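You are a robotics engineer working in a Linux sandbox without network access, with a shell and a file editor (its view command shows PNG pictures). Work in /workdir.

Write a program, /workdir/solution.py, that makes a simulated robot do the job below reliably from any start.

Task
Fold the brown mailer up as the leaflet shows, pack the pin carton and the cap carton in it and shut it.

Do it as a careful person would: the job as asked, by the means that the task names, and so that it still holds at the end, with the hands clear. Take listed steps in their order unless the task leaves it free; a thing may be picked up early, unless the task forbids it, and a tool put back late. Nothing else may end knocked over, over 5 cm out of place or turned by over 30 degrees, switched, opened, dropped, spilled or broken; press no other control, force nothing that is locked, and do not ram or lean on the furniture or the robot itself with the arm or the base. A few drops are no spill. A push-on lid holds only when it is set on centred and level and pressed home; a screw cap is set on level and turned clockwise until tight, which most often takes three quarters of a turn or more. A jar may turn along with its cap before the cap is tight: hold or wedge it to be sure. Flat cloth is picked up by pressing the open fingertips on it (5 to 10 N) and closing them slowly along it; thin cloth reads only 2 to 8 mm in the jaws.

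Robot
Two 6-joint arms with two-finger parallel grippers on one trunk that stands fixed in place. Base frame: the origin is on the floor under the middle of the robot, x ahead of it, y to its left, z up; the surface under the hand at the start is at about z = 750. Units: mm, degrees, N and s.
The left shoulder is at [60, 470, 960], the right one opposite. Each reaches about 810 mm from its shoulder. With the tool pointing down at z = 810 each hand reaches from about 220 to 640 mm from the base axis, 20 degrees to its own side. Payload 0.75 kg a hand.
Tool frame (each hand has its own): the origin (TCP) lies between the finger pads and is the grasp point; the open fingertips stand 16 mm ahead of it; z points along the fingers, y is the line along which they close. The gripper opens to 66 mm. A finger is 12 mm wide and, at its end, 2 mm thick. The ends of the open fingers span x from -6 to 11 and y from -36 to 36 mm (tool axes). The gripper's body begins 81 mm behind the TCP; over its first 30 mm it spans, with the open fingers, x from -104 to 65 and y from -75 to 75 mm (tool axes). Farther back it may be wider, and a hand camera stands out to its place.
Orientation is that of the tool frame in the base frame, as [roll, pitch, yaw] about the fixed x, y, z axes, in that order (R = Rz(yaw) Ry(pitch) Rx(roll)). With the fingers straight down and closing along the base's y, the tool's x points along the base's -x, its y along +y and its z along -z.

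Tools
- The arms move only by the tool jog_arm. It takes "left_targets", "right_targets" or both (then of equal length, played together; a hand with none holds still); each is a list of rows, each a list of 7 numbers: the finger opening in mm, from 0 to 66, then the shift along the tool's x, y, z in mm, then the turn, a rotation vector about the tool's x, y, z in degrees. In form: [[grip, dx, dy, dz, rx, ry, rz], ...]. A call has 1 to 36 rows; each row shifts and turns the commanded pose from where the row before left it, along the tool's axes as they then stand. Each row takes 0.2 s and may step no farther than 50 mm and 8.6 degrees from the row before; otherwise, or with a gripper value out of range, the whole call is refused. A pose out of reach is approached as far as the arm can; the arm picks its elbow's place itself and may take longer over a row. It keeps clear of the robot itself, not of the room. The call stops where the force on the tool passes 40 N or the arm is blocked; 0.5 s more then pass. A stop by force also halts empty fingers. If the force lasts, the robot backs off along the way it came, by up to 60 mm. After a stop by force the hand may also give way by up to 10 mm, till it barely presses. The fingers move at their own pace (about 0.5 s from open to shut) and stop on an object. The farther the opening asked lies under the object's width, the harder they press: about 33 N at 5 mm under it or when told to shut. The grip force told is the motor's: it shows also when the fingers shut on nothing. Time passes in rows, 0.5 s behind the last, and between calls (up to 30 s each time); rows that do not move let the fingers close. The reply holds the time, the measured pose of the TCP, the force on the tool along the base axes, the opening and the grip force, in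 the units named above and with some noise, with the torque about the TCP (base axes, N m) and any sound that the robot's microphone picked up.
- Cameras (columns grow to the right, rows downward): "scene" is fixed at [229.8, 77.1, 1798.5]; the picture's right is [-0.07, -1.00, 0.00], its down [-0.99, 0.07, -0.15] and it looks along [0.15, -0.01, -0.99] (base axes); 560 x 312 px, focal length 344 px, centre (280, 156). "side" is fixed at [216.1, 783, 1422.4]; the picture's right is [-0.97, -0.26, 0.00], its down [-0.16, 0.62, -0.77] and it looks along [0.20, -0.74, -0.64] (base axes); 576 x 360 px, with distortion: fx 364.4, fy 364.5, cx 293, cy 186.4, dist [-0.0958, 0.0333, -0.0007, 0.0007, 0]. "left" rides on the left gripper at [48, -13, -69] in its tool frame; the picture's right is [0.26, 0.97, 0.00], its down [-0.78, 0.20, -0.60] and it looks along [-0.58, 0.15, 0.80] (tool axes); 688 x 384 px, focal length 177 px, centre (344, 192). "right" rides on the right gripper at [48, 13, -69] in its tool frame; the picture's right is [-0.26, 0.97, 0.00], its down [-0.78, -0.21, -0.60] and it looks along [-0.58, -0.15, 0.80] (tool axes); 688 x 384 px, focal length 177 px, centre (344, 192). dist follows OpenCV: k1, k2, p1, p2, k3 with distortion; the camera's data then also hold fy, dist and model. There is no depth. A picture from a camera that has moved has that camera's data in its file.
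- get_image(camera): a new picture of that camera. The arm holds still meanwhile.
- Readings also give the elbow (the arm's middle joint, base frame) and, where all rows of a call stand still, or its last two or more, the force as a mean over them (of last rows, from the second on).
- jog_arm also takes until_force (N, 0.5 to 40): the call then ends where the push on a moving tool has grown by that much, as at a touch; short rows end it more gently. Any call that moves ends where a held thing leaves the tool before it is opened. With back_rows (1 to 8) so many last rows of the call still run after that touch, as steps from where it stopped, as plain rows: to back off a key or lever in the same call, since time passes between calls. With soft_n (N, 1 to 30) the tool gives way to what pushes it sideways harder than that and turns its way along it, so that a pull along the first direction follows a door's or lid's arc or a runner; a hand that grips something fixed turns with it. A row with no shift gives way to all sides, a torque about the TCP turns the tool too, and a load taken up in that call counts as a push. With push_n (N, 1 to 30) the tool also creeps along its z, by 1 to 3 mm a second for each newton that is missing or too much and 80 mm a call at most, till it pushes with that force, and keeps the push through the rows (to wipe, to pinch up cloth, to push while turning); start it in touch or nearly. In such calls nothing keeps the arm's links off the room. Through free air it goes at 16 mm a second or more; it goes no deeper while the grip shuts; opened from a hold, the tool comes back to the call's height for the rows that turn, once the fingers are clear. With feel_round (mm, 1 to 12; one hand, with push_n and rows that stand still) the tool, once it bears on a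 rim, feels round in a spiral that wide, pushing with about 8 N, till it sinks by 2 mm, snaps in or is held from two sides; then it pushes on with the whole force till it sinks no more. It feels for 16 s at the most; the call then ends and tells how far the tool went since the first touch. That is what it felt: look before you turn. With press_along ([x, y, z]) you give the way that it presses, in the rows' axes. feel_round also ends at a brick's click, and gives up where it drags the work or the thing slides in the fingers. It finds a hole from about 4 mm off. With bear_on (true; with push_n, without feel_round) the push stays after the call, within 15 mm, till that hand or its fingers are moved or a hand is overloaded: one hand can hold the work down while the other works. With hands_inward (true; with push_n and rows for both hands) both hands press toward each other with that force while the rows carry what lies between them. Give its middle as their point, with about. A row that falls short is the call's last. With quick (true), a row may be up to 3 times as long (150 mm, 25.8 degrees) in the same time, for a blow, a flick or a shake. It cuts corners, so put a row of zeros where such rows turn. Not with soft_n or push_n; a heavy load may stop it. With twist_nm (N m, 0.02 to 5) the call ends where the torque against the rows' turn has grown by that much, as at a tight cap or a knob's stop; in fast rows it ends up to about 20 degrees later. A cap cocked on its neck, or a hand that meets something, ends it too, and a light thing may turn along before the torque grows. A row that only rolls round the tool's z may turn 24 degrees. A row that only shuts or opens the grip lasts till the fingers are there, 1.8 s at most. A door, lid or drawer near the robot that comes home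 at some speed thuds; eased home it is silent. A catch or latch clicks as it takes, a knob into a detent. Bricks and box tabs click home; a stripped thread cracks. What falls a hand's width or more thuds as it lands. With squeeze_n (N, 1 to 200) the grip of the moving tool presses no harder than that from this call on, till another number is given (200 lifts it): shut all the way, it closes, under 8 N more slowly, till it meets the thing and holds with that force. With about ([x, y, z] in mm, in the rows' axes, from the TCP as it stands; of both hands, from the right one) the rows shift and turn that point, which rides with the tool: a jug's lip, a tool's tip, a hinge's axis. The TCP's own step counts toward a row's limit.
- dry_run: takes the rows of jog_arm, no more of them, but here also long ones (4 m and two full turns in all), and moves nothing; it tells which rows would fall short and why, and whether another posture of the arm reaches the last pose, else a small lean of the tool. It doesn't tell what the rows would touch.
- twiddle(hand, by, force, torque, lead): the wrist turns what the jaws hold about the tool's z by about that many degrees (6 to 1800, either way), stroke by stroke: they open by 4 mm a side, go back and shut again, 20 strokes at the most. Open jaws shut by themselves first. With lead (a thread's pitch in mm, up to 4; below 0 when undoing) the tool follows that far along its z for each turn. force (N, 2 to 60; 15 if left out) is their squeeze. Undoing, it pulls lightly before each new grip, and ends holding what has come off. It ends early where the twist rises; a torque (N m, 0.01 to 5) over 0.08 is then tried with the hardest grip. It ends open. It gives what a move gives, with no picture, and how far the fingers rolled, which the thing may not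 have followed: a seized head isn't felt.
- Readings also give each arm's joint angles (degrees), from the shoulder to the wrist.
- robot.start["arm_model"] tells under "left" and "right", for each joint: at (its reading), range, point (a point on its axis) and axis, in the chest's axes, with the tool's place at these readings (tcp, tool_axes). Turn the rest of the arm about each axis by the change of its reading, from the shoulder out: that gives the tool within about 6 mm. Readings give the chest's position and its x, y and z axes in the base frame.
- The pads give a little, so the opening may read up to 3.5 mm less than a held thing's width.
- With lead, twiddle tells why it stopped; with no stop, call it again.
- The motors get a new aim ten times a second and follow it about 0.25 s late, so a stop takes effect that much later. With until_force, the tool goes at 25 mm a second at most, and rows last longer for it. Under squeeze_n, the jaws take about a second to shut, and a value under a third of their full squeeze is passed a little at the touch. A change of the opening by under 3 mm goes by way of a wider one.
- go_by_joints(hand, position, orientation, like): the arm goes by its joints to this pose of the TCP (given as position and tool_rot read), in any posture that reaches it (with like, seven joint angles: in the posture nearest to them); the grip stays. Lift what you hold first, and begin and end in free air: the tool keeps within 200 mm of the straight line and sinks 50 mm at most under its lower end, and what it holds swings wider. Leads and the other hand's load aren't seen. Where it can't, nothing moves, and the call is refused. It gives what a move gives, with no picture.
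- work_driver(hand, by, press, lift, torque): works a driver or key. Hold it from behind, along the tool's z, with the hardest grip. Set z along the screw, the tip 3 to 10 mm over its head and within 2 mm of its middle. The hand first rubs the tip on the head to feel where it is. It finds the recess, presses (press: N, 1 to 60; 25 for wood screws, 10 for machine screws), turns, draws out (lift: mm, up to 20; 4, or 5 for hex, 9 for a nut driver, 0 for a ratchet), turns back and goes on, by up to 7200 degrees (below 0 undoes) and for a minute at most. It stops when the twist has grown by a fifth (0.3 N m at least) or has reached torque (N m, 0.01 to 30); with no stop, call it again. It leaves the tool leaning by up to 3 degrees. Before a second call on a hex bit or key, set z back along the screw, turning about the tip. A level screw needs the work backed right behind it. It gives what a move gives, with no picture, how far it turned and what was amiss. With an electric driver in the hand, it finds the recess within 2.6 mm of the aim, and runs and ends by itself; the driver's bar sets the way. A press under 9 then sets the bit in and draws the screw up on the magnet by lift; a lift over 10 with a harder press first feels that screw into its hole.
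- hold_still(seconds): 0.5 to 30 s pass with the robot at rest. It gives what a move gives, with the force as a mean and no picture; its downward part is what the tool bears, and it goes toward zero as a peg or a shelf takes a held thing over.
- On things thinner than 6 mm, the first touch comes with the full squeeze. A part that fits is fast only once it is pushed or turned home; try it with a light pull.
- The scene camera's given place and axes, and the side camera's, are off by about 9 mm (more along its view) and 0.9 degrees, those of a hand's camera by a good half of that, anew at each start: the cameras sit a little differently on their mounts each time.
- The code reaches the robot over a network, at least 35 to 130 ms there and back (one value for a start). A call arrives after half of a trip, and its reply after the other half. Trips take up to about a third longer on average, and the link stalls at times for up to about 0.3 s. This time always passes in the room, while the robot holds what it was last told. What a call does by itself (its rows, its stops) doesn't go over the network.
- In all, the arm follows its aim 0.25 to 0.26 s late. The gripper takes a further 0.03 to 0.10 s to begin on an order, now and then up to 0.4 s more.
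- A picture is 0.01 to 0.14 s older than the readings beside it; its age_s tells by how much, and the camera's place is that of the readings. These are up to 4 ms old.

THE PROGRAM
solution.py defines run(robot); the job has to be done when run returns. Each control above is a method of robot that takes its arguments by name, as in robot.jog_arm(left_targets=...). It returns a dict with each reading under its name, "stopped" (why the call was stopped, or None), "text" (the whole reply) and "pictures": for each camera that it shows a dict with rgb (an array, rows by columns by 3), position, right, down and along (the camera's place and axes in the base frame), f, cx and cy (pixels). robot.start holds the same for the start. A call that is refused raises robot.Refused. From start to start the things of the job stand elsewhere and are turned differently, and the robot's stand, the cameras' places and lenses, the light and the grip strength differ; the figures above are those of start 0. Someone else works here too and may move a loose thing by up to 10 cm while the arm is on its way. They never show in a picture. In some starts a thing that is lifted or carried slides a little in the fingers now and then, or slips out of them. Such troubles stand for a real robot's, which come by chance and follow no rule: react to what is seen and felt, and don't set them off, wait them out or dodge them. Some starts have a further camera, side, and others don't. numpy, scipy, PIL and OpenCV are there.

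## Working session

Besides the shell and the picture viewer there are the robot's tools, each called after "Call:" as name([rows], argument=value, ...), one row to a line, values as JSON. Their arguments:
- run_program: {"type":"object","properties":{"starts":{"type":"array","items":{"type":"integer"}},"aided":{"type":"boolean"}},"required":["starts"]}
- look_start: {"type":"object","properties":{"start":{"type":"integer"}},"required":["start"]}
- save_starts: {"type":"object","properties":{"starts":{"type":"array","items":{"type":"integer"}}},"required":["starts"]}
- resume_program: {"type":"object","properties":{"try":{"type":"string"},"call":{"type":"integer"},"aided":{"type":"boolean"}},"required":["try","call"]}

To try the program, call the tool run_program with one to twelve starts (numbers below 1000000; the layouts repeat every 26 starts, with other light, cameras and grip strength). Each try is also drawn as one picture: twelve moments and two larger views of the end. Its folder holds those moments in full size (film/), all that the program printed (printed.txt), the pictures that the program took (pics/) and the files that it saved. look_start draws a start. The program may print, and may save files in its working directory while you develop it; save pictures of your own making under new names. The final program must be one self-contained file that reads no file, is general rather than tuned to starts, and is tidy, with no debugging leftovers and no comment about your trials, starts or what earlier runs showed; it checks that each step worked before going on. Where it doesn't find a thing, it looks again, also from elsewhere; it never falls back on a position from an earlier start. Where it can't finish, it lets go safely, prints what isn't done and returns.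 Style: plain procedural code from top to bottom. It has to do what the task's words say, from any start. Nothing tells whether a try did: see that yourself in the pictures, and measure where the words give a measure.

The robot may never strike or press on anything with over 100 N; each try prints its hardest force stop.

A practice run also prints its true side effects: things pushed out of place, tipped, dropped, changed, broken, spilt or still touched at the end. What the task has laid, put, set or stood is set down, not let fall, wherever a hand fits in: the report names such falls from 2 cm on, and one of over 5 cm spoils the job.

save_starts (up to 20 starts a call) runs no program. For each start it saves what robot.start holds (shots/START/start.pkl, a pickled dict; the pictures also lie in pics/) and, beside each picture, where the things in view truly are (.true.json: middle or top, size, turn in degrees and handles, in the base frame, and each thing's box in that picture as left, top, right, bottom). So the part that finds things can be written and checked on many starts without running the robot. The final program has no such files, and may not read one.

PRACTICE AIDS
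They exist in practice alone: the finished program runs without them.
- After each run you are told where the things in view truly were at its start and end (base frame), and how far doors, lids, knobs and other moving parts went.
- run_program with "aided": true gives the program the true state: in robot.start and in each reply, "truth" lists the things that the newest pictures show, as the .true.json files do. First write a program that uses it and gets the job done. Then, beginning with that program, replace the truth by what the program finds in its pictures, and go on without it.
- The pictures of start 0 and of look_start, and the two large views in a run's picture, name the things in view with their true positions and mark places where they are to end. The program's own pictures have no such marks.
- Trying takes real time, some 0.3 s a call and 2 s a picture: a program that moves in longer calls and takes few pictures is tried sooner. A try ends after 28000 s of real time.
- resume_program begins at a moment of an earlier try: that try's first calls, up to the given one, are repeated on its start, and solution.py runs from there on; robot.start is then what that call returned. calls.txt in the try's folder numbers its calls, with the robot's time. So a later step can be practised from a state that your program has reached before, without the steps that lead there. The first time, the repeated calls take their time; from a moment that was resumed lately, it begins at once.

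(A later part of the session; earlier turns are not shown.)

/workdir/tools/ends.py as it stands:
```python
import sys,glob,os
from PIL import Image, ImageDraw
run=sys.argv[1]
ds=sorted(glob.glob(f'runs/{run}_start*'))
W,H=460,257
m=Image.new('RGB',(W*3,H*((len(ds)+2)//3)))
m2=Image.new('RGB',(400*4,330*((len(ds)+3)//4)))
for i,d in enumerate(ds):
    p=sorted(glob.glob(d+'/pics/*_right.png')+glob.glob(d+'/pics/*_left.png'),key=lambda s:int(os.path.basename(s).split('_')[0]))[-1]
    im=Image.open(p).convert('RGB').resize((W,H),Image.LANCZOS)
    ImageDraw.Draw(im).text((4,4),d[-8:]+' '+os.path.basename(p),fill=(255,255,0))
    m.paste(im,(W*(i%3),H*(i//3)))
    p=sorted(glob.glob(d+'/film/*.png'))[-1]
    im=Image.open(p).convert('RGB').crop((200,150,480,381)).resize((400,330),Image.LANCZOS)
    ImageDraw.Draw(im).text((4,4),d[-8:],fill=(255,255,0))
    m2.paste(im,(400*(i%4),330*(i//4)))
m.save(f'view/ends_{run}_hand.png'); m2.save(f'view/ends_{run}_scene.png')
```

Call:
run_program(starts=[559,560,561,562,563,564,565,566,567,568,569,570])

```text
start 559: the program ran to its end; ended at 1360 s after 543 calls; force stops 1, the hardest at 40 N; side effects: none; picture: runs/087_start559/film.png
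truly, at the start (base frame, mm): brown mailer middle [347.0, -62.0, 751.0], turned -83.0 degrees; pin carton middle [370.0, 231.0, 758.0], turned 174.0 degrees; brown mailer inside top [351.0, -61.0, 753.0], turned -83.0 degrees; cap carton middle [527.0, -260.0, 759.0], turned -106.0 degrees; brown mailer right inner wall middle [370.0, -243.0, 751.0], turned to -0.0 degrees (shut 90.0, open 0.0); brown mailer right wall top middle [366.0, -211.0, 751.0], turned to -0.0 degrees (shut 90.0, open 0.0); brown mailer right back ear middle [440.0, -158.0, 751.0], turned to 0.0 degrees (shut 90.0, open 0.0); brown mailer right outer wall middle [362.0, -179.0, 751.0], turned to -0.0 degrees (shut 90.0, open 0.0); brown mailer right lid wing middle [519.0, -139.0, 751.0], turned to 0.0 degrees (shut 90.0, open 0.0); brown mailer right front ear middle [282.0, -178.0, 751.0], turned to -0.0 degrees (shut 90.0, open 0.0); brown mailer left inner wall middle [324.0, 120.0, 751.0], turned to -0.0 degrees (shut 90.0, open 0.0); brown mailer left wall top middle [328.0, 88.0, 751.0], turned to -0.0 degrees (shut 90.0, open 0.0); brown mailer left front ear middle [254.0, 35.0, 751.0], turned to -0.0 degrees (shut 90.0, open 0.0); brown mailer left outer wall middle [332.0, 55.0, 751.0], turned to -0.0 degrees (shut 90.0, open 0.0); brown mailer back wall middle [427.0, -51.0, 751.0], turned to -0.0 degrees (shut 90.0, open 0.0); brown mailer lid middle [506.0, -41.0, 751.0], turned to -0.0 degrees (shut 90.0, open 0.0)
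truly, at the end (base frame, mm): brown mailer middle [391.0, 7.0, 751.0], turned -89.0 degrees; pin carton middle [388.0, 39.0, 761.0], turned 0.0 degrees; brown mailer inside top [395.0, 7.0, 753.0], turned -89.0 degrees; cap carton middle [390.0, -27.0, 762.0], turned 0.0 degrees; green plug middle [345.0, -605.0, 757.0], turned -90.0 degrees; red plug middle [417.0, -605.0, 757.0], turned -90.0 degrees; white plug middle [381.0, -683.0, 757.0], turned -90.0 degrees; black plug middle [489.0, -603.0, 757.0], turned -90.0 degrees; blue plug middle [453.0, -685.0, 757.0], turned -90.0 degrees; yellow plug middle [525.0, -685.0, 757.0], turned -90.0 degrees
truly, parts that move: brown mailer right inner wall turns from 90 (shut) to 0 (open) degrees: -0 at the start, -0.1 to 100.2 on the way, 86.8 at the end; brown mailer right wall top turns from 90 (shut) to 0 (open) degrees: -0 at the start, -0.5 to 99.3 on the way, 92.5 at the end; brown mailer right back ear turns from 90 (shut) to 0 (open) degrees: 0 at the start, -33.3 to 144.7 on the way, 89.5 at the end; brown mailer right outer wall turns from 90 (shut) to 0 (open) degrees: -0 at the start, -1.5 to 90.4 on the way, 89.5 at the end; brown mailer right lid wing turns from 90 (shut) to 0 (open) degrees: 0 at the start, -9.9 to 153.1 on the way, 90.3 at the end; brown mailer right front ear turns from 90 (shut) to 0 (open) degrees: -0 at the start, -14.8 to 148.2 on the way, 89.4 at the end; brown mailer left inner wall turns from 90 (shut) to 0 (open) degrees: -0 at the start, -0 to 102.7 on the way, 87.2 at the end; brown mailer left wall top turns from 90 (shut) to 0 (open) degrees: -0 at the start, -0.2 to 98.7 on the way, 92.1 at the end
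Trying to move the pin carton aside: a carton slipped out of the fingers
Trying to roll the right side wall over: stopped in row 10 (right hand): the force on the tool passed its limit at 40 N (the readings are from after the stop); the commanded pose is now the measured one
The mailer is folded, packed and shut.

start 560: the program ran to its end; ended at 1289 s after 523 calls; force stops 0; side effects: none; picture: runs/087_start560/film.png
truly, at the start (base frame, mm): brown mailer middle [397.0, -9.0, 751.0], turned -119.0 degrees; pin carton middle [347.0, 316.0, 758.0], turned 53.0 degrees; brown mailer inside top [400.0, -11.0, 753.0], turned -119.0 degrees; cap carton middle [416.0, -238.0, 759.0], turned -90.0 degrees; brown mailer left front ear middle [379.0, 123.0, 751.0], turned to -0.0 degrees (shut 90.0, open 0.0); brown mailer front wall middle [326.0, 30.0, 751.0], turned to 0.0 degrees (shut 90.0, open 0.0); brown mailer left outer wall middle [454.0, 94.0, 751.0], turned to -0.0 degrees (shut 90.0, open 0.0); brown mailer left wall top middle [470.0, 123.0, 751.0], turned to -0.0 degrees (shut 90.0, open 0.0); brown mailer left inner wall middle [485.0, 151.0, 751.0], turned to -0.0 degrees (shut 90.0, open 0.0); brown mailer right front ear middle [275.0, -65.0, 751.0], turned to -0.0 degrees (shut 90.0, open 0.0); brown mailer right wall top middle [324.0, -141.0, 751.0], turned to -0.0 degrees (shut 90.0, open 0.0); brown mailer right outer wall middle [340.0, -112.0, 751.0], turned to -0.0 degrees (shut 90.0, open 0.0); brown mailer right inner wall middle [308.0, -169.0, 751.0], turned to -0.0 degrees (shut 90.0, open 0.0); brown mailer left back ear middle [519.0, 46.0, 751.0], turned to 0.0 degrees (shut 90.0, open 0.0); brown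 mailer back wall middle [468.0, -48.0, 751.0], turned to -0.0 degrees (shut 90.0, open 0.0); brown mailer right back ear middle [415.0, -142.0, 751.0], turned to 0.0 degrees (shut 90.0, open 0.0)
truly, at the end (base frame, mm): brown mailer middle [383.0, 7.0, 751.0], turned -89.0 degrees; pin carton middle [385.0, 40.0, 761.0], turned 0.0 degrees; brown mailer inside top [387.0, 7.0, 753.0], turned -89.0 degrees; cap carton middle [382.0, -27.0, 762.0], turned 1.0 degrees; green plug middle [345.0, -555.0, 757.0], turned -90.0 degrees; red plug middle [417.0, -555.0, 757.0], turned -90.0 degrees; white plug middle [381.0, -633.0, 757.0], turned -90.0 degrees; black plug middle [489.0, -553.0, 757.0], turned -90.0 degrees; blue plug middle [453.0, -635.0, 757.0], turned -90.0 degrees; yellow plug middle [525.0, -635.0, 757.0], turned -90.0 degrees
truly, parts that move: brown mailer left front ear turns from 90 (shut) to 0 (open) degrees: -0 at the start, -11.8 to 144.7 on the way, 89.4 at the end; brown mailer front wall turns from 90 (shut) to 0 (open) degrees: 0 at the start, 0 to 140.5 on the way, 84.4 at the end; brown mailer left outer wall turns from 90 (shut) to 0 (open) degrees: -0 at the start, -0.1 to 90.4 on the way, 89.5 at the end; brown mailer left wall top turns from 90 (shut) to 0 (open) degrees: -0 at the start, -0 to 98.5 on the way, 92.6 at the end; brown mailer left inner wall turns from 90 (shut) to 0 (open) degrees: -0 at the start, -0 to 104 on the way, 86.7 at the end; brown mailer right front ear turns from 90 (shut) to 0 (open) degrees: -0 at the start, -11.8 to 146.4 on the way, 89.4 at the end; brown mailer right wall top turns from 90 (shut) to 0 (open) degrees: -0 at the start, -0.7 to 98.5 on the way, 92.1 at the end; brown mailer right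 outer wall turns from 90 (shut) to 0 (open) degrees: -0 at the start, -1.6 to 90.4 on the way, 89.5 at the end
Trying to move the cap carton aside: the cap carton does not lie as it seemed to
The mailer is folded, packed and shut.

start 561: the program ran to its end; ended at 1245 s after 498 calls; force stops 0; side effects: none; picture: runs/087_start561/film.png
truly, at the start (base frame, mm): brown mailer middle [317.0, 61.0, 751.0], turned -84.0 degrees; pin carton middle [315.0, 365.0, 758.0], turned -115.0 degrees; brown mailer inside top [321.0, 61.0, 753.0], turned -84.0 degrees; cap carton middle [522.0, -155.0, 759.0], turned 100.0 degrees; brown mailer right outer wall middle [330.0, -56.0, 751.0], turned to -0.0 degrees (shut 90.0, open 0.0); brown mailer right wall top middle [334.0, -89.0, 751.0], turned to -0.0 degrees (shut 90.0, open 0.0); brown mailer right back ear middle [408.0, -37.0, 751.0], turned to 0.0 degrees (shut 90.0, open 0.0); brown mailer right inner wall middle [338.0, -121.0, 751.0], turned to -0.0 degrees (shut 90.0, open 0.0); brown mailer left inner wall middle [296.0, 243.0, 751.0], turned to -0.0 degrees (shut 90.0, open 0.0); brown mailer right front ear middle [250.0, -55.0, 751.0], turned to -0.0 degrees (shut 90.0, open 0.0); brown mailer left wall top middle [300.0, 211.0, 751.0], turned to -0.0 degrees (shut 90.0, open 0.0); brown mailer left back ear middle [384.0, 177.0, 751.0], turned to 0.0 degrees (shut 90.0, open 0.0); brown mailer back wall middle [398.0, 70.0, 751.0], turned to -0.0 degrees (shut 90.0, open 0.0); brown mailer left lid wing middle [465.0, 177.0, 751.0], turned to 0.0 degrees (shut 90.0, open 0.0); brown mailer right lid wing middle [488.0, -19.0, 751.0], turned to 0.0 degrees (shut 90.0,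 open 0.0); brown mailer left outer wall middle [304.0, 178.0, 751.0], turned to -0.0 degrees (shut 90.0, open 0.0)
truly, at the end (base frame, mm): brown mailer middle [396.0, 3.0, 751.0], turned -89.0 degrees; pin carton middle [397.0, 32.0, 761.0], turned -179.0 degrees; brown mailer inside top [400.0, 3.0, 753.0], turned -89.0 degrees; cap carton middle [396.0, -32.0, 762.0], turned -179.0 degrees; green plug middle [295.0, -505.0, 757.0], turned -90.0 degrees; red plug middle [367.0, -505.0, 757.0], turned -90.0 degrees; white plug middle [331.0, -583.0, 757.0], turned -90.0 degrees; blue plug middle [403.0, -585.0, 757.0], turned -90.0 degrees; black plug middle [439.0, -503.0, 757.0], turned -90.0 degrees; yellow plug middle [475.0, -585.0, 757.0], turned -90.0 degrees
truly, parts that move: brown mailer right outer wall turns from 90 (shut) to 0 (open) degrees: -0 at the start, -1.2 to 90.4 on the way, 89.5 at the end; brown mailer right wall top turns from 90 (shut) to 0 (open) degrees: -0 at the start, -0.9 to 99.3 on the way, 92.2 at the end; brown mailer right back ear turns from 90 (shut) to 0 (open) degrees: 0 at the start, -37.8 to 141.8 on the way, 89.5 at the end; brown mailer right inner wall turns from 90 (shut) to 0 (open) degrees: -0 at the start, -0.5 to 101.4 on the way, 87.1 at the end; brown mailer left inner wall turns from 90 (shut) to 0 (open) degrees: -0 at the start, -0 to 102.9 on the way, 86.6 at the end; brown mailer right front ear turns from 90 (shut) to 0 (open) degrees: -0 at the start, -12.8 to 147 on the way, 89.4 at the end; brown mailer left wall top turns from 90 (shut) to 0 (open) degrees: -0 at the start, -0 to 99.1 on the way, 92.7 at the end; brown mailer left back ear turns from 90 (shut) to 0 (open) degrees: 0 at the start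, -37.8 to 148.2 on the way, 89.5 at the end
The mailer is folded, packed and shut.

start 562: the program ran to its end; ended at 1392 s after 541 calls; force stops 1, the hardest at 41 N; side effects: none; picture: runs/087_start562/film.png
truly, at the start (base frame, mm): brown mailer middle [351.0, 62.0, 751.0], turned -75.0 degrees; pin carton middle [439.0, 362.0, 758.0], turned 80.0 degrees; brown mailer inside top [355.0, 63.0, 753.0], turned -75.0 degrees; cap carton middle [479.0, -260.0, 759.0], turned 123.0 degrees; brown mailer right front ear middle [302.0, -63.0, 751.0], turned to -0.0 degrees (shut 90.0, open 0.0); brown mailer right wall top middle [390.0, -84.0, 751.0], turned to -0.0 degrees (shut 90.0, open 0.0); brown mailer right inner wall middle [399.0, -115.0, 751.0], turned to -0.0 degrees (shut 90.0, open 0.0); brown mailer right outer wall middle [382.0, -52.0, 751.0], turned to -0.0 degrees (shut 90.0, open 0.0); brown mailer left back ear middle [400.0, 186.0, 751.0], turned to 0.0 degrees (shut 90.0, open 0.0); brown mailer left wall top middle [312.0, 207.0, 751.0], turned to -0.0 degrees (shut 90.0, open 0.0); brown mailer left outer wall middle [321.0, 176.0, 751.0], turned to -0.0 degrees (shut 90.0, open 0.0); brown mailer left inner wall middle [304.0, 238.0, 751.0], turned to -0.0 degrees (shut 90.0, open 0.0); brown mailer right back ear middle [456.0, -21.0, 751.0], turned to 0.0 degrees (shut 90.0, open 0.0); brown mailer front wall middle [273.0, 41.0, 751.0], turned to 0.0 degrees (shut 90.0, open 0.0); brown mailer left lid wing middle [481.0, 198.0, 751.0], turned to 0.0 degrees (shut 90.0, open 0.0); brown mailer left front ear middle [246.0, 145.0, 751.0], turned to -0.0 degrees (shut 90.0, open 0.0)
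truly, at the end (base frame, mm): brown mailer middle [386.0, 7.0, 751.0], turned -93.0 degrees; pin carton middle [388.0, 36.0, 761.0], turned -3.0 degrees; brown mailer inside top [390.0, 6.0, 753.0], turned -93.0 degrees; cap carton middle [385.0, -28.0, 762.0], turned 178.0 degrees; green plug middle [345.0, -505.0, 757.0], turned -90.0 degrees; white plug middle [381.0, -583.0, 757.0], turned -90.0 degrees; red plug middle [417.0, -505.0, 757.0], turned -90.0 degrees; blue plug middle [453.0, -585.0, 757.0], turned -90.0 degrees; black plug middle [489.0, -503.0, 757.0], turned -90.0 degrees; yellow plug middle [525.0, -585.0, 757.0], turned -90.0 degrees
truly, parts that move: brown mailer right front ear turns from 90 (shut) to 0 (open) degrees: -0 at the start, -10.1 to 139.8 on the way, 89.4 at the end; brown mailer right wall top turns from 90 (shut) to 0 (open) degrees: -0 at the start, -0.4 to 98.5 on the way, 89 at the end; brown mailer right inner wall turns from 90 (shut) to 0 (open) degrees: -0 at the start, -0.3 to 119.6 on the way, 90.3 at the end; brown mailer right outer wall turns from 90 (shut) to 0 (open) degrees: -0 at the start, -1.7 to 90.4 on the way, 89.5 at the end; brown mailer left back ear turns from 90 (shut) to 0 (open) degrees: 0 at the start, -35.2 to 145 on the way, 89.5 at the end; brown mailer left wall top turns from 90 (shut) to 0 (open) degrees: -0 at the start, -0.3 to 99.4 on the way, 92.3 at the end; brown mailer left outer wall turns from 90 (shut) to 0 (open) degrees: -0 at the start, -0.1 to 90.4 on the way, 89.5 at the end; brown mailer left inner wall turns from 90 (shut) to 0 (open) degrees: -0 at the start, -0.4 to 104.2 on the way, 87 at the end
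Trying to roll the left side wall over: stopped in row 11 (left hand): the force on the tool passed its limit at 41 N (the readings are from after the stop); the commanded pose is now the measured one
The mailer is folded, packed and shut.

start 563: the program ran to its end; ended at 1335 s after 537 calls; force stops 0; side effects: none; picture: runs/087_start563/film.png
truly, at the start (base frame, mm): brown mailer middle [386.0, 21.0, 751.0], turned -124.0 degrees; pin carton middle [605.0, 187.0, 758.0], turned -85.0 degrees; brown mailer inside top [390.0, 19.0, 753.0], turned -124.0 degrees; cap carton middle [337.0, -223.0, 759.0], turned -166.0 degrees; brown mailer right back ear middle [393.0, -112.0, 751.0], turned to 0.0 degrees (shut 90.0, open 0.0); brown mailer right lid wing middle [466.0, -150.0, 751.0], turned to 0.0 degrees (shut 90.0, open 0.0); brown mailer right outer wall middle [321.0, -77.0, 751.0], turned to -0.0 degrees (shut 90.0, open 0.0); brown mailer right wall top middle [303.0, -104.0, 751.0], turned to -0.0 degrees (shut 90.0, open 0.0); brown mailer right inner wall middle [285.0, -131.0, 751.0], turned to -0.0 degrees (shut 90.0, open 0.0); brown mailer back wall middle [454.0, -24.0, 751.0], turned to -0.0 degrees (shut 90.0, open 0.0); brown mailer lid middle [520.0, -68.0, 751.0], turned to -0.0 degrees (shut 90.0, open 0.0); brown mailer right front ear middle [261.0, -24.0, 751.0], turned to -0.0 degrees (shut 90.0, open 0.0); brown mailer tuck flap middle [583.0, -110.0, 751.0], turned to -0.0 degrees (shut 90.0, open 0.0); brown mailer front wall middle [319.0, 66.0, 751.0], turned to 0.0 degrees (shut 90.0, open 0.0); brown mailer left lid wing middle [575.0, 14.0, 751.0], turned to 0.0 degrees (shut 90.0, open 0.0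); brown mailer left back ear middle [512.0, 66.0, 751.0], turned to 0.0 degrees (shut 90.0, open 0.0)
truly, at the end (base frame, mm): brown mailer middle [396.0, 8.0, 751.0], turned -89.0 degrees; pin carton middle [397.0, 39.0, 761.0], turned -178.0 degrees; brown mailer inside top [400.0, 8.0, 753.0], turned -89.0 degrees; cap carton middle [396.0, -26.0, 762.0], turned -178.0 degrees; green plug middle [345.0, -605.0, 757.0], turned -90.0 degrees; red plug middle [417.0, -605.0, 757.0], turned -90.0 degrees; white plug middle [381.0, -683.0, 757.0], turned -90.0 degrees; black plug middle [489.0, -603.0, 757.0], turned -90.0 degrees; blue plug middle [453.0, -685.0, 757.0], turned -90.0 degrees; yellow plug middle [525.0, -685.0, 757.0], turned -90.0 degrees
truly, parts that move: brown mailer right back ear turns from 90 (shut) to 0 (open) degrees: 0 at the start, -34.6 to 144.6 on the way, 89.5 at the end; brown mailer right lid wing turns from 90 (shut) to 0 (open) degrees: 0 at the start, -10.5 to 155.5 on the way, 92 at the end; brown mailer right outer wall turns from 90 (shut) to 0 (open) degrees: -0 at the start, -1.6 to 90.4 on the way, 89.5 at the end; brown mailer right wall top turns from 90 (shut) to 0 (open) degrees: -0 at the start, -0.7 to 99.2 on the way, 92.8 at the end; brown mailer right inner wall turns from 90 (shut) to 0 (open) degrees: -0 at the start, -0.3 to 102.1 on the way, 86.5 at the end; brown mailer back wall turns from 90 (shut) to 0 (open) degrees: -0 at the start, -0 to 149.9 on the way, 91.3 at the end; brown mailer lid turns from 90 (shut) to 0 (open) degrees: -0 at the start, -3.3 to 91.4 on the way, 91.4 at the end; brown mailer right front ear turns from 90 (shut) to 0 (open) degrees: -0 at the start, -14 to 146.4 on the way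, 89.4 at the end
Trying to pack the pin carton: the pin carton does not lie as it seemed to
The mailer is folded, packed and shut.

start 564: the program ran to its end; ended at 1243 s after 483 calls; force stops 0; side effects: none; picture: runs/087_start564/film.png
truly, at the start (base frame, mm): brown mailer middle [378.0, 11.0, 751.0], turned -61.0 degrees; pin carton middle [554.0, 363.0, 758.0], turned 123.0 degrees; brown mailer inside top [381.0, 13.0, 753.0], turned -61.0 degrees; cap carton middle [473.0, -344.0, 759.0], turned 52.0 degrees; brown mailer right front ear middle [360.0, -122.0, 751.0], turned to -0.0 degrees (shut 90.0, open 0.0); brown mailer right wall top middle [451.0, -121.0, 751.0], turned to -0.0 degrees (shut 90.0, open 0.0); brown mailer right inner wall middle [466.0, -149.0, 751.0], turned to -0.0 degrees (shut 90.0, open 0.0); brown mailer left lid wing middle [470.0, 175.0, 751.0], turned to 0.0 degrees (shut 90.0, open 0.0); brown mailer right outer wall middle [435.0, -92.0, 751.0], turned to -0.0 degrees (shut 90.0, open 0.0); brown mailer left back ear middle [395.0, 143.0, 751.0], turned to 0.0 degrees (shut 90.0, open 0.0); brown mailer left inner wall middle [289.0, 171.0, 751.0], turned to -0.0 degrees (shut 90.0, open 0.0); brown mailer left wall top middle [304.0, 143.0, 751.0], turned to -0.0 degrees (shut 90.0, open 0.0); brown mailer front wall middle [307.0, -28.0, 751.0], turned to 0.0 degrees (shut 90.0, open 0.0); brown mailer left outer wall middle [320.0, 114.0, 751.0], turned to -0.0 degrees (shut 90.0, open 0.0); brown mailer right back ear middle [499.0, -44.0, 751.0], turned to 0.0 degrees (shut 90.0, open 0.0); brown mailer lid middle [518.0, 89.0, 751.0], turned to -0.0 degrees (shut 90.0, open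 0.0)
truly, at the end (base frame, mm): brown mailer middle [391.0, 5.0, 751.0], turned -90.0 degrees; pin carton middle [391.0, 35.0, 761.0], turned -1.0 degrees; brown mailer inside top [395.0, 5.0, 753.0], turned -90.0 degrees; cap carton middle [393.0, -29.0, 762.0], turned -180.0 degrees; green plug middle [345.0, -505.0, 757.0], turned -90.0 degrees; white plug middle [381.0, -583.0, 757.0], turned -90.0 degrees; red plug middle [417.0, -505.0, 757.0], turned -90.0 degrees; blue plug middle [453.0, -585.0, 757.0], turned -90.0 degrees; black plug middle [489.0, -503.0, 757.0], turned -90.0 degrees; yellow plug middle [525.0, -585.0, 757.0], turned -90.0 degrees
truly, parts that move: brown mailer right front ear turns from 90 (shut) to 0 (open) degrees: -0 at the start, -12.5 to 142.7 on the way, 89.4 at the end; brown mailer right wall top turns from 90 (shut) to 0 (open) degrees: -0 at the start, -0.4 to 99.2 on the way, 91.9 at the end; brown mailer right inner wall turns from 90 (shut) to 0 (open) degrees: -0 at the start, -0.1 to 103.8 on the way, 87.4 at the end; brown mailer left lid wing turns from 90 (shut) to 0 (open) degrees: 0 at the start, 0 to 153.6 on the way, 89 at the end; brown mailer right outer wall turns from 90 (shut) to 0 (open) degrees: -0 at the start, -1.4 to 90.4 on the way, 89.5 at the end; brown mailer left back ear turns from 90 (shut) to 0 (open) degrees: 0 at the start, -38.3 to 148.9 on the way, 89.5 at the end; brown mailer left inner wall turns from 90 (shut) to 0 (open) degrees: -0 at the start, -0 to 101.9 on the way, 86.6 at the end; brown mailer left wall top turns from 90 (shut) to 0 (open) degrees: -0 at the start, -0 to 98.3 on the way, 92.7 at the end
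The mailer is folded, packed and shut.

start 565: the program ran to its end; ended at 1229 s after 488 calls; force stops 0; side effects: none; picture: runs/087_start565/film.png
truly, at the start (base frame, mm): brown mailer middle [360.0, 138.0, 751.0], turned -97.0 degrees; pin carton middle [527.0, 322.0, 758.0], turned 124.0 degrees; brown mailer inside top [364.0, 137.0, 753.0], turned -97.0 degrees; cap carton middle [332.0, -237.0, 759.0], turned -78.0 degrees; brown mailer right inner wall middle [336.0, -44.0, 751.0], turned to -0.0 degrees (shut 90.0, open 0.0); brown mailer right wall top middle [340.0, -12.0, 751.0], turned to -0.0 degrees (shut 90.0, open 0.0); brown mailer right outer wall middle [345.0, 21.0, 751.0], turned to -0.0 degrees (shut 90.0, open 0.0); brown mailer right back ear middle [425.0, 21.0, 751.0], turned to 0.0 degrees (shut 90.0, open 0.0); brown mailer right front ear middle [267.0, 41.0, 751.0], turned to -0.0 degrees (shut 90.0, open 0.0); brown mailer right lid wing middle [506.0, 20.0, 751.0], turned to 0.0 degrees (shut 90.0, open 0.0); brown mailer left inner wall middle [383.0, 319.0, 751.0], turned to -0.0 degrees (shut 90.0, open 0.0); brown mailer left wall top middle [379.0, 287.0, 751.0], turned to -0.0 degrees (shut 90.0, open 0.0); brown mailer back wall middle [440.0, 127.0, 751.0], turned to -0.0 degrees (shut 90.0, open 0.0); brown mailer left outer wall middle [375.0, 255.0, 751.0], turned to -0.0 degrees (shut 90.0, open 0.0); brown mailer front wall middle [280.0, 148.0, 751.0], turned to 0.0 degrees (shut 90.0, open 0.0); brown mailer left front ear middle [294.0, 254.0, 751.0], turned to -0.0 degrees (shut 90.0, open 0.0)
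truly, at the end (base frame, mm): brown mailer middle [388.0, 0.0, 751.0], turned -91.0 degrees; pin carton middle [386.0, 28.0, 761.0], turned -3.0 degrees; brown mailer inside top [392.0, 0.0, 753.0], turned -91.0 degrees; cap carton middle [387.0, -35.0, 762.0], turned -1.0 degrees; white plug middle [331.0, -533.0, 757.0], turned -90.0 degrees; green plug middle [295.0, -455.0, 757.0], turned -90.0 degrees; red plug middle [367.0, -455.0, 757.0], turned -90.0 degrees; blue plug middle [403.0, -535.0, 757.0], turned -90.0 degrees; black plug middle [439.0, -453.0, 757.0], turned -90.0 degrees; yellow plug middle [475.0, -535.0, 757.0], turned -90.0 degrees
truly, parts that move: brown mailer right inner wall turns from 90 (shut) to 0 (open) degrees: -0 at the start, -0.4 to 120.5 on the way, 87.8 at the end; brown mailer right wall top turns from 90 (shut) to 0 (open) degrees: -0 at the start, -0.3 to 99.5 on the way, 91.5 at the end; brown mailer right outer wall turns from 90 (shut) to 0 (open) degrees: -0 at the start, -1.6 to 90.4 on the way, 89.5 at the end; brown mailer right back ear turns from 90 (shut) to 0 (open) degrees: 0 at the start, -35.1 to 142.1 on the way, 89.5 at the end; brown mailer right front ear turns from 90 (shut) to 0 (open) degrees: -0 at the start, -7.5 to 138.9 on the way, 89.4 at the end; brown mailer right lid wing turns from 90 (shut) to 0 (open) degrees: 0 at the start, -8.6 to 155 on the way, 92.3 at the end; brown mailer left inner wall turns from 90 (shut) to 0 (open) degrees: -0 at the start, -0 to 100.9 on the way, 87.2 at the end; brown mailer left wall top turns from 90 (shut) to 0 (open) degrees: -0 at the start, -0 to 99.2 on the way, 92 at the end
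The mailer is folded, packed and shut.

start 566: the program ran to its end; ended at 1264 s after 485 calls; force stops 0; side effects: none; picture: runs/087_start566/film.png
truly, at the start (base frame, mm): brown mailer middle [374.0, -95.0, 751.0], turned -100.0 degrees; pin carton middle [306.0, 254.0, 758.0], turned -84.0 degrees; brown mailer inside top [377.0, -96.0, 753.0], turned -100.0 degrees; cap carton middle [452.0, -442.0, 759.0], turned 51.0 degrees; brown mailer right wall top middle [347.0, -244.0, 751.0], turned to -0.0 degrees (shut 90.0, open 0.0); brown mailer right outer wall middle [353.0, -211.0, 751.0], turned to -0.0 degrees (shut 90.0, open 0.0); brown mailer right inner wall middle [341.0, -275.0, 751.0], turned to -0.0 degrees (shut 90.0, open 0.0); brown mailer left front ear middle [314.0, 25.0, 751.0], turned to -0.0 degrees (shut 90.0, open 0.0); brown mailer right front ear middle [276.0, -187.0, 751.0], turned to -0.0 degrees (shut 90.0, open 0.0); brown mailer right back ear middle [433.0, -215.0, 751.0], turned to 0.0 degrees (shut 90.0, open 0.0); brown mailer left wall top middle [400.0, 53.0, 751.0], turned to -0.0 degrees (shut 90.0, open 0.0); brown mailer left outer wall middle [394.0, 21.0, 751.0], turned to -0.0 degrees (shut 90.0, open 0.0); brown mailer left inner wall middle [406.0, 85.0, 751.0], turned to -0.0 degrees (shut 90.0, open 0.0); brown mailer front wall middle [294.0, -81.0, 751.0], turned to 0.0 degrees (shut 90.0, open 0.0); brown mailer back wall middle [453.0, -109.0, 751.0], turned to -0.0 degrees (shut 90.0, open 0.0); brown mailer right lid wing middle [514.0, -220.0, 751.0], turned to 0.0 degrees (shut 90.0, open 0.0)
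truly, at the end (base frame, mm): brown mailer middle [384.0, 3.0, 751.0], turned -93.0 degrees; pin carton middle [389.0, 36.0, 761.0], turned 173.0 degrees; brown mailer inside top [388.0, 3.0, 753.0], turned -93.0 degrees; cap carton middle [382.0, -32.0, 762.0], turned 176.0 degrees; green plug middle [345.0, -605.0, 757.0], turned -90.0 degrees; red plug middle [417.0, -605.0, 757.0], turned -90.0 degrees; white plug middle [381.0, -683.0, 757.0], turned -90.0 degrees; black plug middle [489.0, -603.0, 757.0], turned -90.0 degrees; blue plug middle [453.0, -685.0, 757.0], turned -90.0 degrees; yellow plug middle [525.0, -685.0, 757.0], turned -90.0 degrees
truly, parts that move: brown mailer right wall top turns from 90 (shut) to 0 (open) degrees: -0 at the start, -0.4 to 98.2 on the way, 92.7 at the end; brown mailer right outer wall turns from 90 (shut) to 0 (open) degrees: -0 at the start, -1.5 to 90.4 on the way, 89.5 at the end; brown mailer right inner wall turns from 90 (shut) to 0 (open) degrees: -0 at the start, -0.3 to 99.2 on the way, 86.6 at the end; brown mailer left front ear turns from 90 (shut) to 0 (open) degrees: -0 at the start, -12.7 to 145 on the way, 89.4 at the end; brown mailer right front ear turns from 90 (shut) to 0 (open) degrees: -0 at the start, -12.7 to 141.9 on the way, 89.4 at the end; brown mailer right back ear turns from 90 (shut) to 0 (open) degrees: 0 at the start, -31.4 to 142.6 on the way, 89.5 at the end; brown mailer left wall top turns from 90 (shut) to 0 (open) degrees: -0 at the start, -0 to 98.5 on the way, 92 at the end; brown mailer left outer wall turns from 90 (shut) to 0 (open) degrees: -0 at the start, -0.1 to 90.4 on the way, 89.5 at the end
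The mailer is folded, packed and shut.

start 567: the program ran to its end; ended at 1281 s after 493 calls; force stops 0; side effects: none; picture: runs/087_start567/film.png
truly, at the start (base frame, mm): brown mailer middle [406.0, -31.0, 751.0], turned -115.0 degrees; pin carton middle [399.0, 242.0, 758.0], turned 170.0 degrees; brown mailer inside top [410.0, -33.0, 753.0], turned -115.0 degrees; cap carton middle [419.0, -391.0, 759.0], turned -177.0 degrees; brown mailer right inner wall middle [330.0, -197.0, 751.0], turned to -0.0 degrees (shut 90.0, open 0.0); brown mailer right wall top middle [343.0, -168.0, 751.0], turned to -0.0 degrees (shut 90.0, open 0.0); brown mailer right outer wall middle [357.0, -138.0, 751.0], turned to -0.0 degrees (shut 90.0, open 0.0); brown mailer right front ear middle [289.0, -95.0, 751.0], turned to -0.0 degrees (shut 90.0, open 0.0); brown mailer left front ear middle [379.0, 100.0, 751.0], turned to -0.0 degrees (shut 90.0, open 0.0); brown mailer front wall middle [333.0, 3.0, 751.0], turned to 0.0 degrees (shut 90.0, open 0.0); brown mailer right back ear middle [433.0, -162.0, 751.0], turned to 0.0 degrees (shut 90.0, open 0.0); brown mailer left outer wall middle [455.0, 76.0, 751.0], turned to -0.0 degrees (shut 90.0, open 0.0); brown mailer back wall middle [480.0, -65.0, 751.0], turned to -0.0 degrees (shut 90.0, open 0.0); brown mailer left wall top middle [469.0, 106.0, 751.0], turned to -0.0 degrees (shut 90.0, open 0.0); brown mailer right lid wing middle [511.0, -188.0, 751.0], turned to 0.0 degrees (shut 90.0, open 0.0); brown mailer left inner wall middle [482.0, 135.0, 751.0], turned to -0.0 degrees (shut 90.0, open 0.0)
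truly, at the end (base frame, mm): brown mailer middle [388.0, -1.0, 751.0], turned -92.0 degrees; pin carton middle [391.0, 37.0, 761.0], turned -3.0 degrees; brown mailer inside top [392.0, -1.0, 753.0], turned -92.0 degrees; cap carton middle [387.0, -33.0, 762.0], turned -3.0 degrees; green plug middle [395.0, -605.0, 757.0], turned -90.0 degrees; red plug middle [467.0, -605.0, 757.0], turned -90.0 degrees; black plug middle [539.0, -603.0, 757.0], turned -90.0 degrees; blue plug middle [503.0, -685.0, 757.0], turned -90.0 degrees; yellow plug middle [575.0, -685.0, 757.0], turned -90.0 degrees
truly, parts that move: brown mailer right inner wall turns from 90 (shut) to 0 (open) degrees: -0 at the start, -0.3 to 100.4 on the way, 87 at the end; brown mailer right wall top turns from 90 (shut) to 0 (open) degrees: -0 at the start, -0.7 to 99.2 on the way, 92.3 at the end; brown mailer right outer wall turns from 90 (shut) to 0 (open) degrees: -0 at the start, -1.1 to 90.4 on the way, 89.5 at the end; brown mailer right front ear turns from 90 (shut) to 0 (open) degrees: -0 at the start, -10.6 to 144.2 on the way, 89.4 at the end; brown mailer left front ear turns from 90 (shut) to 0 (open) degrees: -0 at the start, -10.6 to 143.9 on the way, 89.4 at the end; brown mailer front wall turns from 90 (shut) to 0 (open) degrees: 0 at the start, 0 to 139.9 on the way, 85.2 at the end; brown mailer right back ear turns from 90 (shut) to 0 (open) degrees: 0 at the start, -36.6 to 146.9 on the way, 89.5 at the end; brown mailer left outer wall turns from 90 (shut) to 0 (open) degrees: -0 at the start, -0.1 to 90.4 on the way, 89.5 at the end
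Trying to raise the back wall: the left hand cannot reach there
The mailer is folded, packed and shut.

start 568: the program ran to its end; ended at 1255 s after 487 calls; force stops 0; side effects: none; picture: runs/087_start568/film.png
truly, at the start (base frame, mm): brown mailer middle [370.0, -129.0, 751.0], turned -109.0 degrees; pin carton middle [535.0, 178.0, 758.0], turned 156.0 degrees; brown mailer inside top [374.0, -130.0, 753.0], turned -109.0 degrees; cap carton middle [441.0, -466.0, 759.0], turned -136.0 degrees; brown mailer right inner wall middle [310.0, -301.0, 751.0], turned to -0.0 degrees (shut 90.0, open 0.0); brown mailer right back ear middle [410.0, -256.0, 751.0], turned to 0.0 degrees (shut 90.0, open 0.0); brown mailer right lid wing middle [490.0, -274.0, 751.0], turned to 0.0 degrees (shut 90.0, open 0.0); brown mailer right wall top middle [321.0, -271.0, 751.0], turned to -0.0 degrees (shut 90.0, open 0.0); brown mailer right outer wall middle [332.0, -240.0, 751.0], turned to -0.0 degrees (shut 90.0, open 0.0); brown mailer left front ear middle [330.0, -1.0, 751.0], turned to -0.0 degrees (shut 90.0, open 0.0); brown mailer left wall top middle [420.0, 14.0, 751.0], turned to -0.0 degrees (shut 90.0, open 0.0); brown mailer left outer wall middle [409.0, -17.0, 751.0], turned to -0.0 degrees (shut 90.0, open 0.0); brown mailer left inner wall middle [430.0, 44.0, 751.0], turned to -0.0 degrees (shut 90.0, open 0.0); brown mailer front wall middle [294.0, -102.0, 751.0], turned to 0.0 degrees (shut 90.0, open 0.0); brown mailer right front ear middle [260.0, -204.0, 751.0], turned to -0.0 degrees (shut 90.0, open 0.0); brown mailer back wall middle [447.0, -155.0, 751.0], turned to -0.0 degrees (shut 90.0, open 0.0)
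truly, at the end (base frame, mm): brown mailer middle [390.0, 5.0, 751.0], turned -90.0 degrees; pin carton middle [391.0, 37.0, 761.0], turned 1.0 degrees; brown mailer inside top [394.0, 5.0, 753.0], turned -90.0 degrees; cap carton middle [392.0, -28.0, 762.0], turned 0.0 degrees; green plug middle [345.0, -655.0, 757.0], turned -90.0 degrees; red plug middle [417.0, -655.0, 757.0], turned -90.0 degrees; black plug middle [489.0, -653.0, 757.0], turned -90.0 degrees; white plug middle [381.0, -733.0, 757.0], turned -90.0 degrees; blue plug middle [453.0, -735.0, 757.0], turned -90.0 degrees; yellow plug middle [525.0, -735.0, 757.0], turned -90.0 degrees
truly, parts that move: brown mailer right inner wall turns from 90 (shut) to 0 (open) degrees: -0 at the start, -0.3 to 120.9 on the way, 88 at the end; brown mailer right back ear turns from 90 (shut) to 0 (open) degrees: 0 at the start, -33.9 to 146 on the way, 89.5 at the end; brown mailer right lid wing turns from 90 (shut) to 0 (open) degrees: 0 at the start, -10.4 to 156.3 on the way, 89 at the end; brown mailer right wall top turns from 90 (shut) to 0 (open) degrees: -0 at the start, -0.4 to 98.8 on the way, 91.3 at the end; brown mailer right outer wall turns from 90 (shut) to 0 (open) degrees: -0 at the start, -1.4 to 90.4 on the way, 89.5 at the end; brown mailer left front ear turns from 90 (shut) to 0 (open) degrees: -0 at the start, -8.7 to 141.9 on the way, 89.4 at the end; brown mailer left wall top turns from 90 (shut) to 0 (open) degrees: -0 at the start, -0.3 to 99 on the way, 88.7 at the end; brown mailer left outer wall turns from 90 (shut) to 0 (open) degrees: -0 at the start, -0.1 to 90.4 on the way, 89.5 at the end
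The mailer is folded, packed and shut.

start 569: the program ran to its end; ended at 1322 s after 521 calls; force stops 0; side effects: none; picture: runs/087_start569/film.png
truly, at the start (base frame, mm): brown mailer middle [371.0, 30.0, 751.0], turned -86.0 degrees; pin carton middle [373.0, 335.0, 758.0], turned -93.0 degrees; brown mailer inside top [375.0, 30.0, 753.0], turned -86.0 degrees; cap carton middle [301.0, -339.0, 759.0], turned -11.0 degrees; brown mailer left front ear middle [284.0, 132.0, 751.0], turned to -0.0 degrees (shut 90.0, open 0.0); brown mailer left outer wall middle [363.0, 147.0, 751.0], turned to -0.0 degrees (shut 90.0, open 0.0); brown mailer left wall top middle [360.0, 180.0, 751.0], turned to -0.0 degrees (shut 90.0, open 0.0); brown mailer left inner wall middle [358.0, 212.0, 751.0], turned to -0.0 degrees (shut 90.0, open 0.0); brown mailer right front ear middle [299.0, -83.0, 751.0], turned to -0.0 degrees (shut 90.0, open 0.0); brown mailer front wall middle [290.0, 24.0, 751.0], turned to 0.0 degrees (shut 90.0, open 0.0); brown mailer left back ear middle [443.0, 142.0, 751.0], turned to 0.0 degrees (shut 90.0, open 0.0); brown mailer right wall top middle [381.0, -121.0, 751.0], turned to -0.0 degrees (shut 90.0, open 0.0); brown mailer right outer wall middle [379.0, -88.0, 751.0], turned to -0.0 degrees (shut 90.0, open 0.0); brown mailer right inner wall middle [383.0, -153.0, 751.0], turned to -0.0 degrees (shut 90.0, open 0.0); brown mailer back wall middle [452.0, 35.0, 751.0], turned to -0.0 degrees (shut 90.0, open 0.0); brown mailer right back ear middle [457.0, -72.0, 751.0], turned to 0.0 degrees (shut 90.0, open 0.0)
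truly, at the end (base frame, mm): brown mailer middle [387.0, 8.0, 751.0], turned -90.0 degrees; pin carton middle [389.0, 38.0, 761.0], turned 176.0 degrees; brown mailer inside top [391.0, 8.0, 753.0], turned -90.0 degrees; cap carton middle [387.0, -27.0, 762.0], turned 0.0 degrees; green plug middle [295.0, -555.0, 757.0], turned -90.0 degrees; red plug middle [367.0, -555.0, 757.0], turned -90.0 degrees; white plug middle [331.0, -633.0, 757.0], turned -90.0 degrees; black plug middle [439.0, -553.0, 757.0], turned -90.0 degrees; blue plug middle [403.0, -635.0, 757.0], turned -90.0 degrees; yellow plug middle [475.0, -635.0, 757.0], turned -90.0 degrees
truly, parts that move: brown mailer left front ear turns from 90 (shut) to 0 (open) degrees: -0 at the start, -13.6 to 145.3 on the way, 89.4 at the end; brown mailer left outer wall turns from 90 (shut) to 0 (open) degrees: -0 at the start, -0.1 to 90.4 on the way, 89.5 at the end; brown mailer left wall top turns from 90 (shut) to 0 (open) degrees: -0 at the start, -0 to 98.5 on the way, 92.6 at the end; brown mailer left inner wall turns from 90 (shut) to 0 (open) degrees: -0 at the start, -0 to 100.8 on the way, 86.6 at the end; brown mailer right front ear turns from 90 (shut) to 0 (open) degrees: -0 at the start, -13.6 to 142.7 on the way, 89.4 at the end; brown mailer front wall turns from 90 (shut) to 0 (open) degrees: 0 at the start, 0 to 141.4 on the way, 84.6 at the end; brown mailer left back ear turns from 90 (shut) to 0 (open) degrees: 0 at the start, -35.7 to 142.8 on the way, 89.5 at the end; brown mailer right wall top turns from 90 (shut) to 0 (open) degrees: -0 at the start, -0.4 to 98.1 on the way, 92.1 at the end
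Trying to pack the pin carton: a carton slipped out of the fingers
The mailer is folded, packed and shut.

start 570: the program ran to its end; ended at 1286 s after 506 calls; force stops 0; side effects: none; picture: runs/087_start570/film.png
truly, at the start (base frame, mm): brown mailer middle [346.0, 37.0, 751.0], turned -116.0 degrees; pin carton middle [424.0, 312.0, 758.0], turned -14.0 degrees; brown mailer inside top [349.0, 35.0, 753.0], turned -116.0 degrees; cap carton middle [383.0, -277.0, 759.0], turned -119.0 degrees; brown mailer right back ear middle [371.0, -94.0, 751.0], turned to 0.0 degrees (shut 90.0, open 0.0); brown mailer right outer wall middle [295.0, -70.0, 751.0], turned to -0.0 degrees (shut 90.0, open 0.0); brown mailer right wall top middle [281.0, -99.0, 751.0], turned to -0.0 degrees (shut 90.0, open 0.0); brown mailer right inner wall middle [267.0, -128.0, 751.0], turned to -0.0 degrees (shut 90.0, open 0.0); brown mailer left wall top middle [411.0, 173.0, 751.0], turned to -0.0 degrees (shut 90.0, open 0.0); brown mailer left front ear middle [320.0, 168.0, 751.0], turned to -0.0 degrees (shut 90.0, open 0.0); brown mailer left outer wall middle [396.0, 143.0, 751.0], turned to -0.0 degrees (shut 90.0, open 0.0); brown mailer left inner wall middle [424.0, 202.0, 751.0], turned to -0.0 degrees (shut 90.0, open 0.0); brown mailer right lid wing middle [448.0, -121.0, 751.0], turned to 0.0 degrees (shut 90.0, open 0.0); brown mailer right front ear middle [228.0, -26.0, 751.0], turned to -0.0 degrees (shut 90.0, open 0.0); brown mailer back wall middle [419.0, 2.0, 751.0], turned to -0.0 degrees (shut 90.0, open 0.0); brown mailer left back ear middle [464.0, 100.0, 751.0], turned to 0.0 degrees (shut 90.0, open 0.0)
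truly, at the end (base frame, mm): brown mailer middle [388.0, 3.0, 751.0], turned -92.0 degrees; pin carton middle [384.0, 38.0, 761.0], turned -1.0 degrees; brown mailer inside top [392.0, 3.0, 753.0], turned -92.0 degrees; cap carton middle [385.0, -30.0, 762.0], turned -1.0 degrees; green plug middle [345.0, -505.0, 757.0], turned -90.0 degrees; white plug middle [381.0, -583.0, 757.0], turned -90.0 degrees; red plug middle [417.0, -505.0, 757.0], turned -90.0 degrees; blue plug middle [453.0, -585.0, 757.0], turned -90.0 degrees; black plug middle [489.0, -503.0, 757.0], turned -90.0 degrees; yellow plug middle [525.0, -585.0, 757.0], turned -90.0 degrees
truly, parts that move: brown mailer right back ear turns from 90 (shut) to 0 (open) degrees: 0 at the start, -34.5 to 143.7 on the way, 89.5 at the end; brown mailer right outer wall turns from 90 (shut) to 0 (open) degrees: -0 at the start, -1.5 to 90.4 on the way, 89.5 at the end; brown mailer right wall top turns from 90 (shut) to 0 (open) degrees: -0 at the start, -0.6 to 98.5 on the way, 91.9 at the end; brown mailer right inner wall turns from 90 (shut) to 0 (open) degrees: -0 at the start, -0.2 to 117.7 on the way, 87.4 at the end; brown mailer left wall top turns from 90 (shut) to 0 (open) degrees: -0 at the start, -0 to 99.6 on the way, 92.8 at the end; brown mailer left front ear turns from 90 (shut) to 0 (open) degrees: -0 at the start, -13.7 to 141.9 on the way, 89.4 at the end; brown mailer left outer wall turns from 90 (shut) to 0 (open) degrees: -0 at the start, -0.1 to 90.4 on the way, 89.5 at the end; brown mailer left inner wall turns from 90 (shut) to 0 (open) degrees: -0 at the start, -0 to 99.3 on the way, 86.5 at the end
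Trying to move the pin carton aside: the pin carton does not lie as it seemed to
The mailer is folded, packed and shut.
```

```bash
cd /workdir && python3 tools/ends.py 087 && cmp solution.py src_087/solution_final.txt && echo same && ls -la view/ends_087* && wc -l solution.py
```

```text
same
-rw-r--r-- 1 agent agent 1812254 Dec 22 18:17 view/ends_087_hand.png
-rw-r--r-- 1 agent agent 1125038 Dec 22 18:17 view/ends_087_scene.png
1671 solution.py
```

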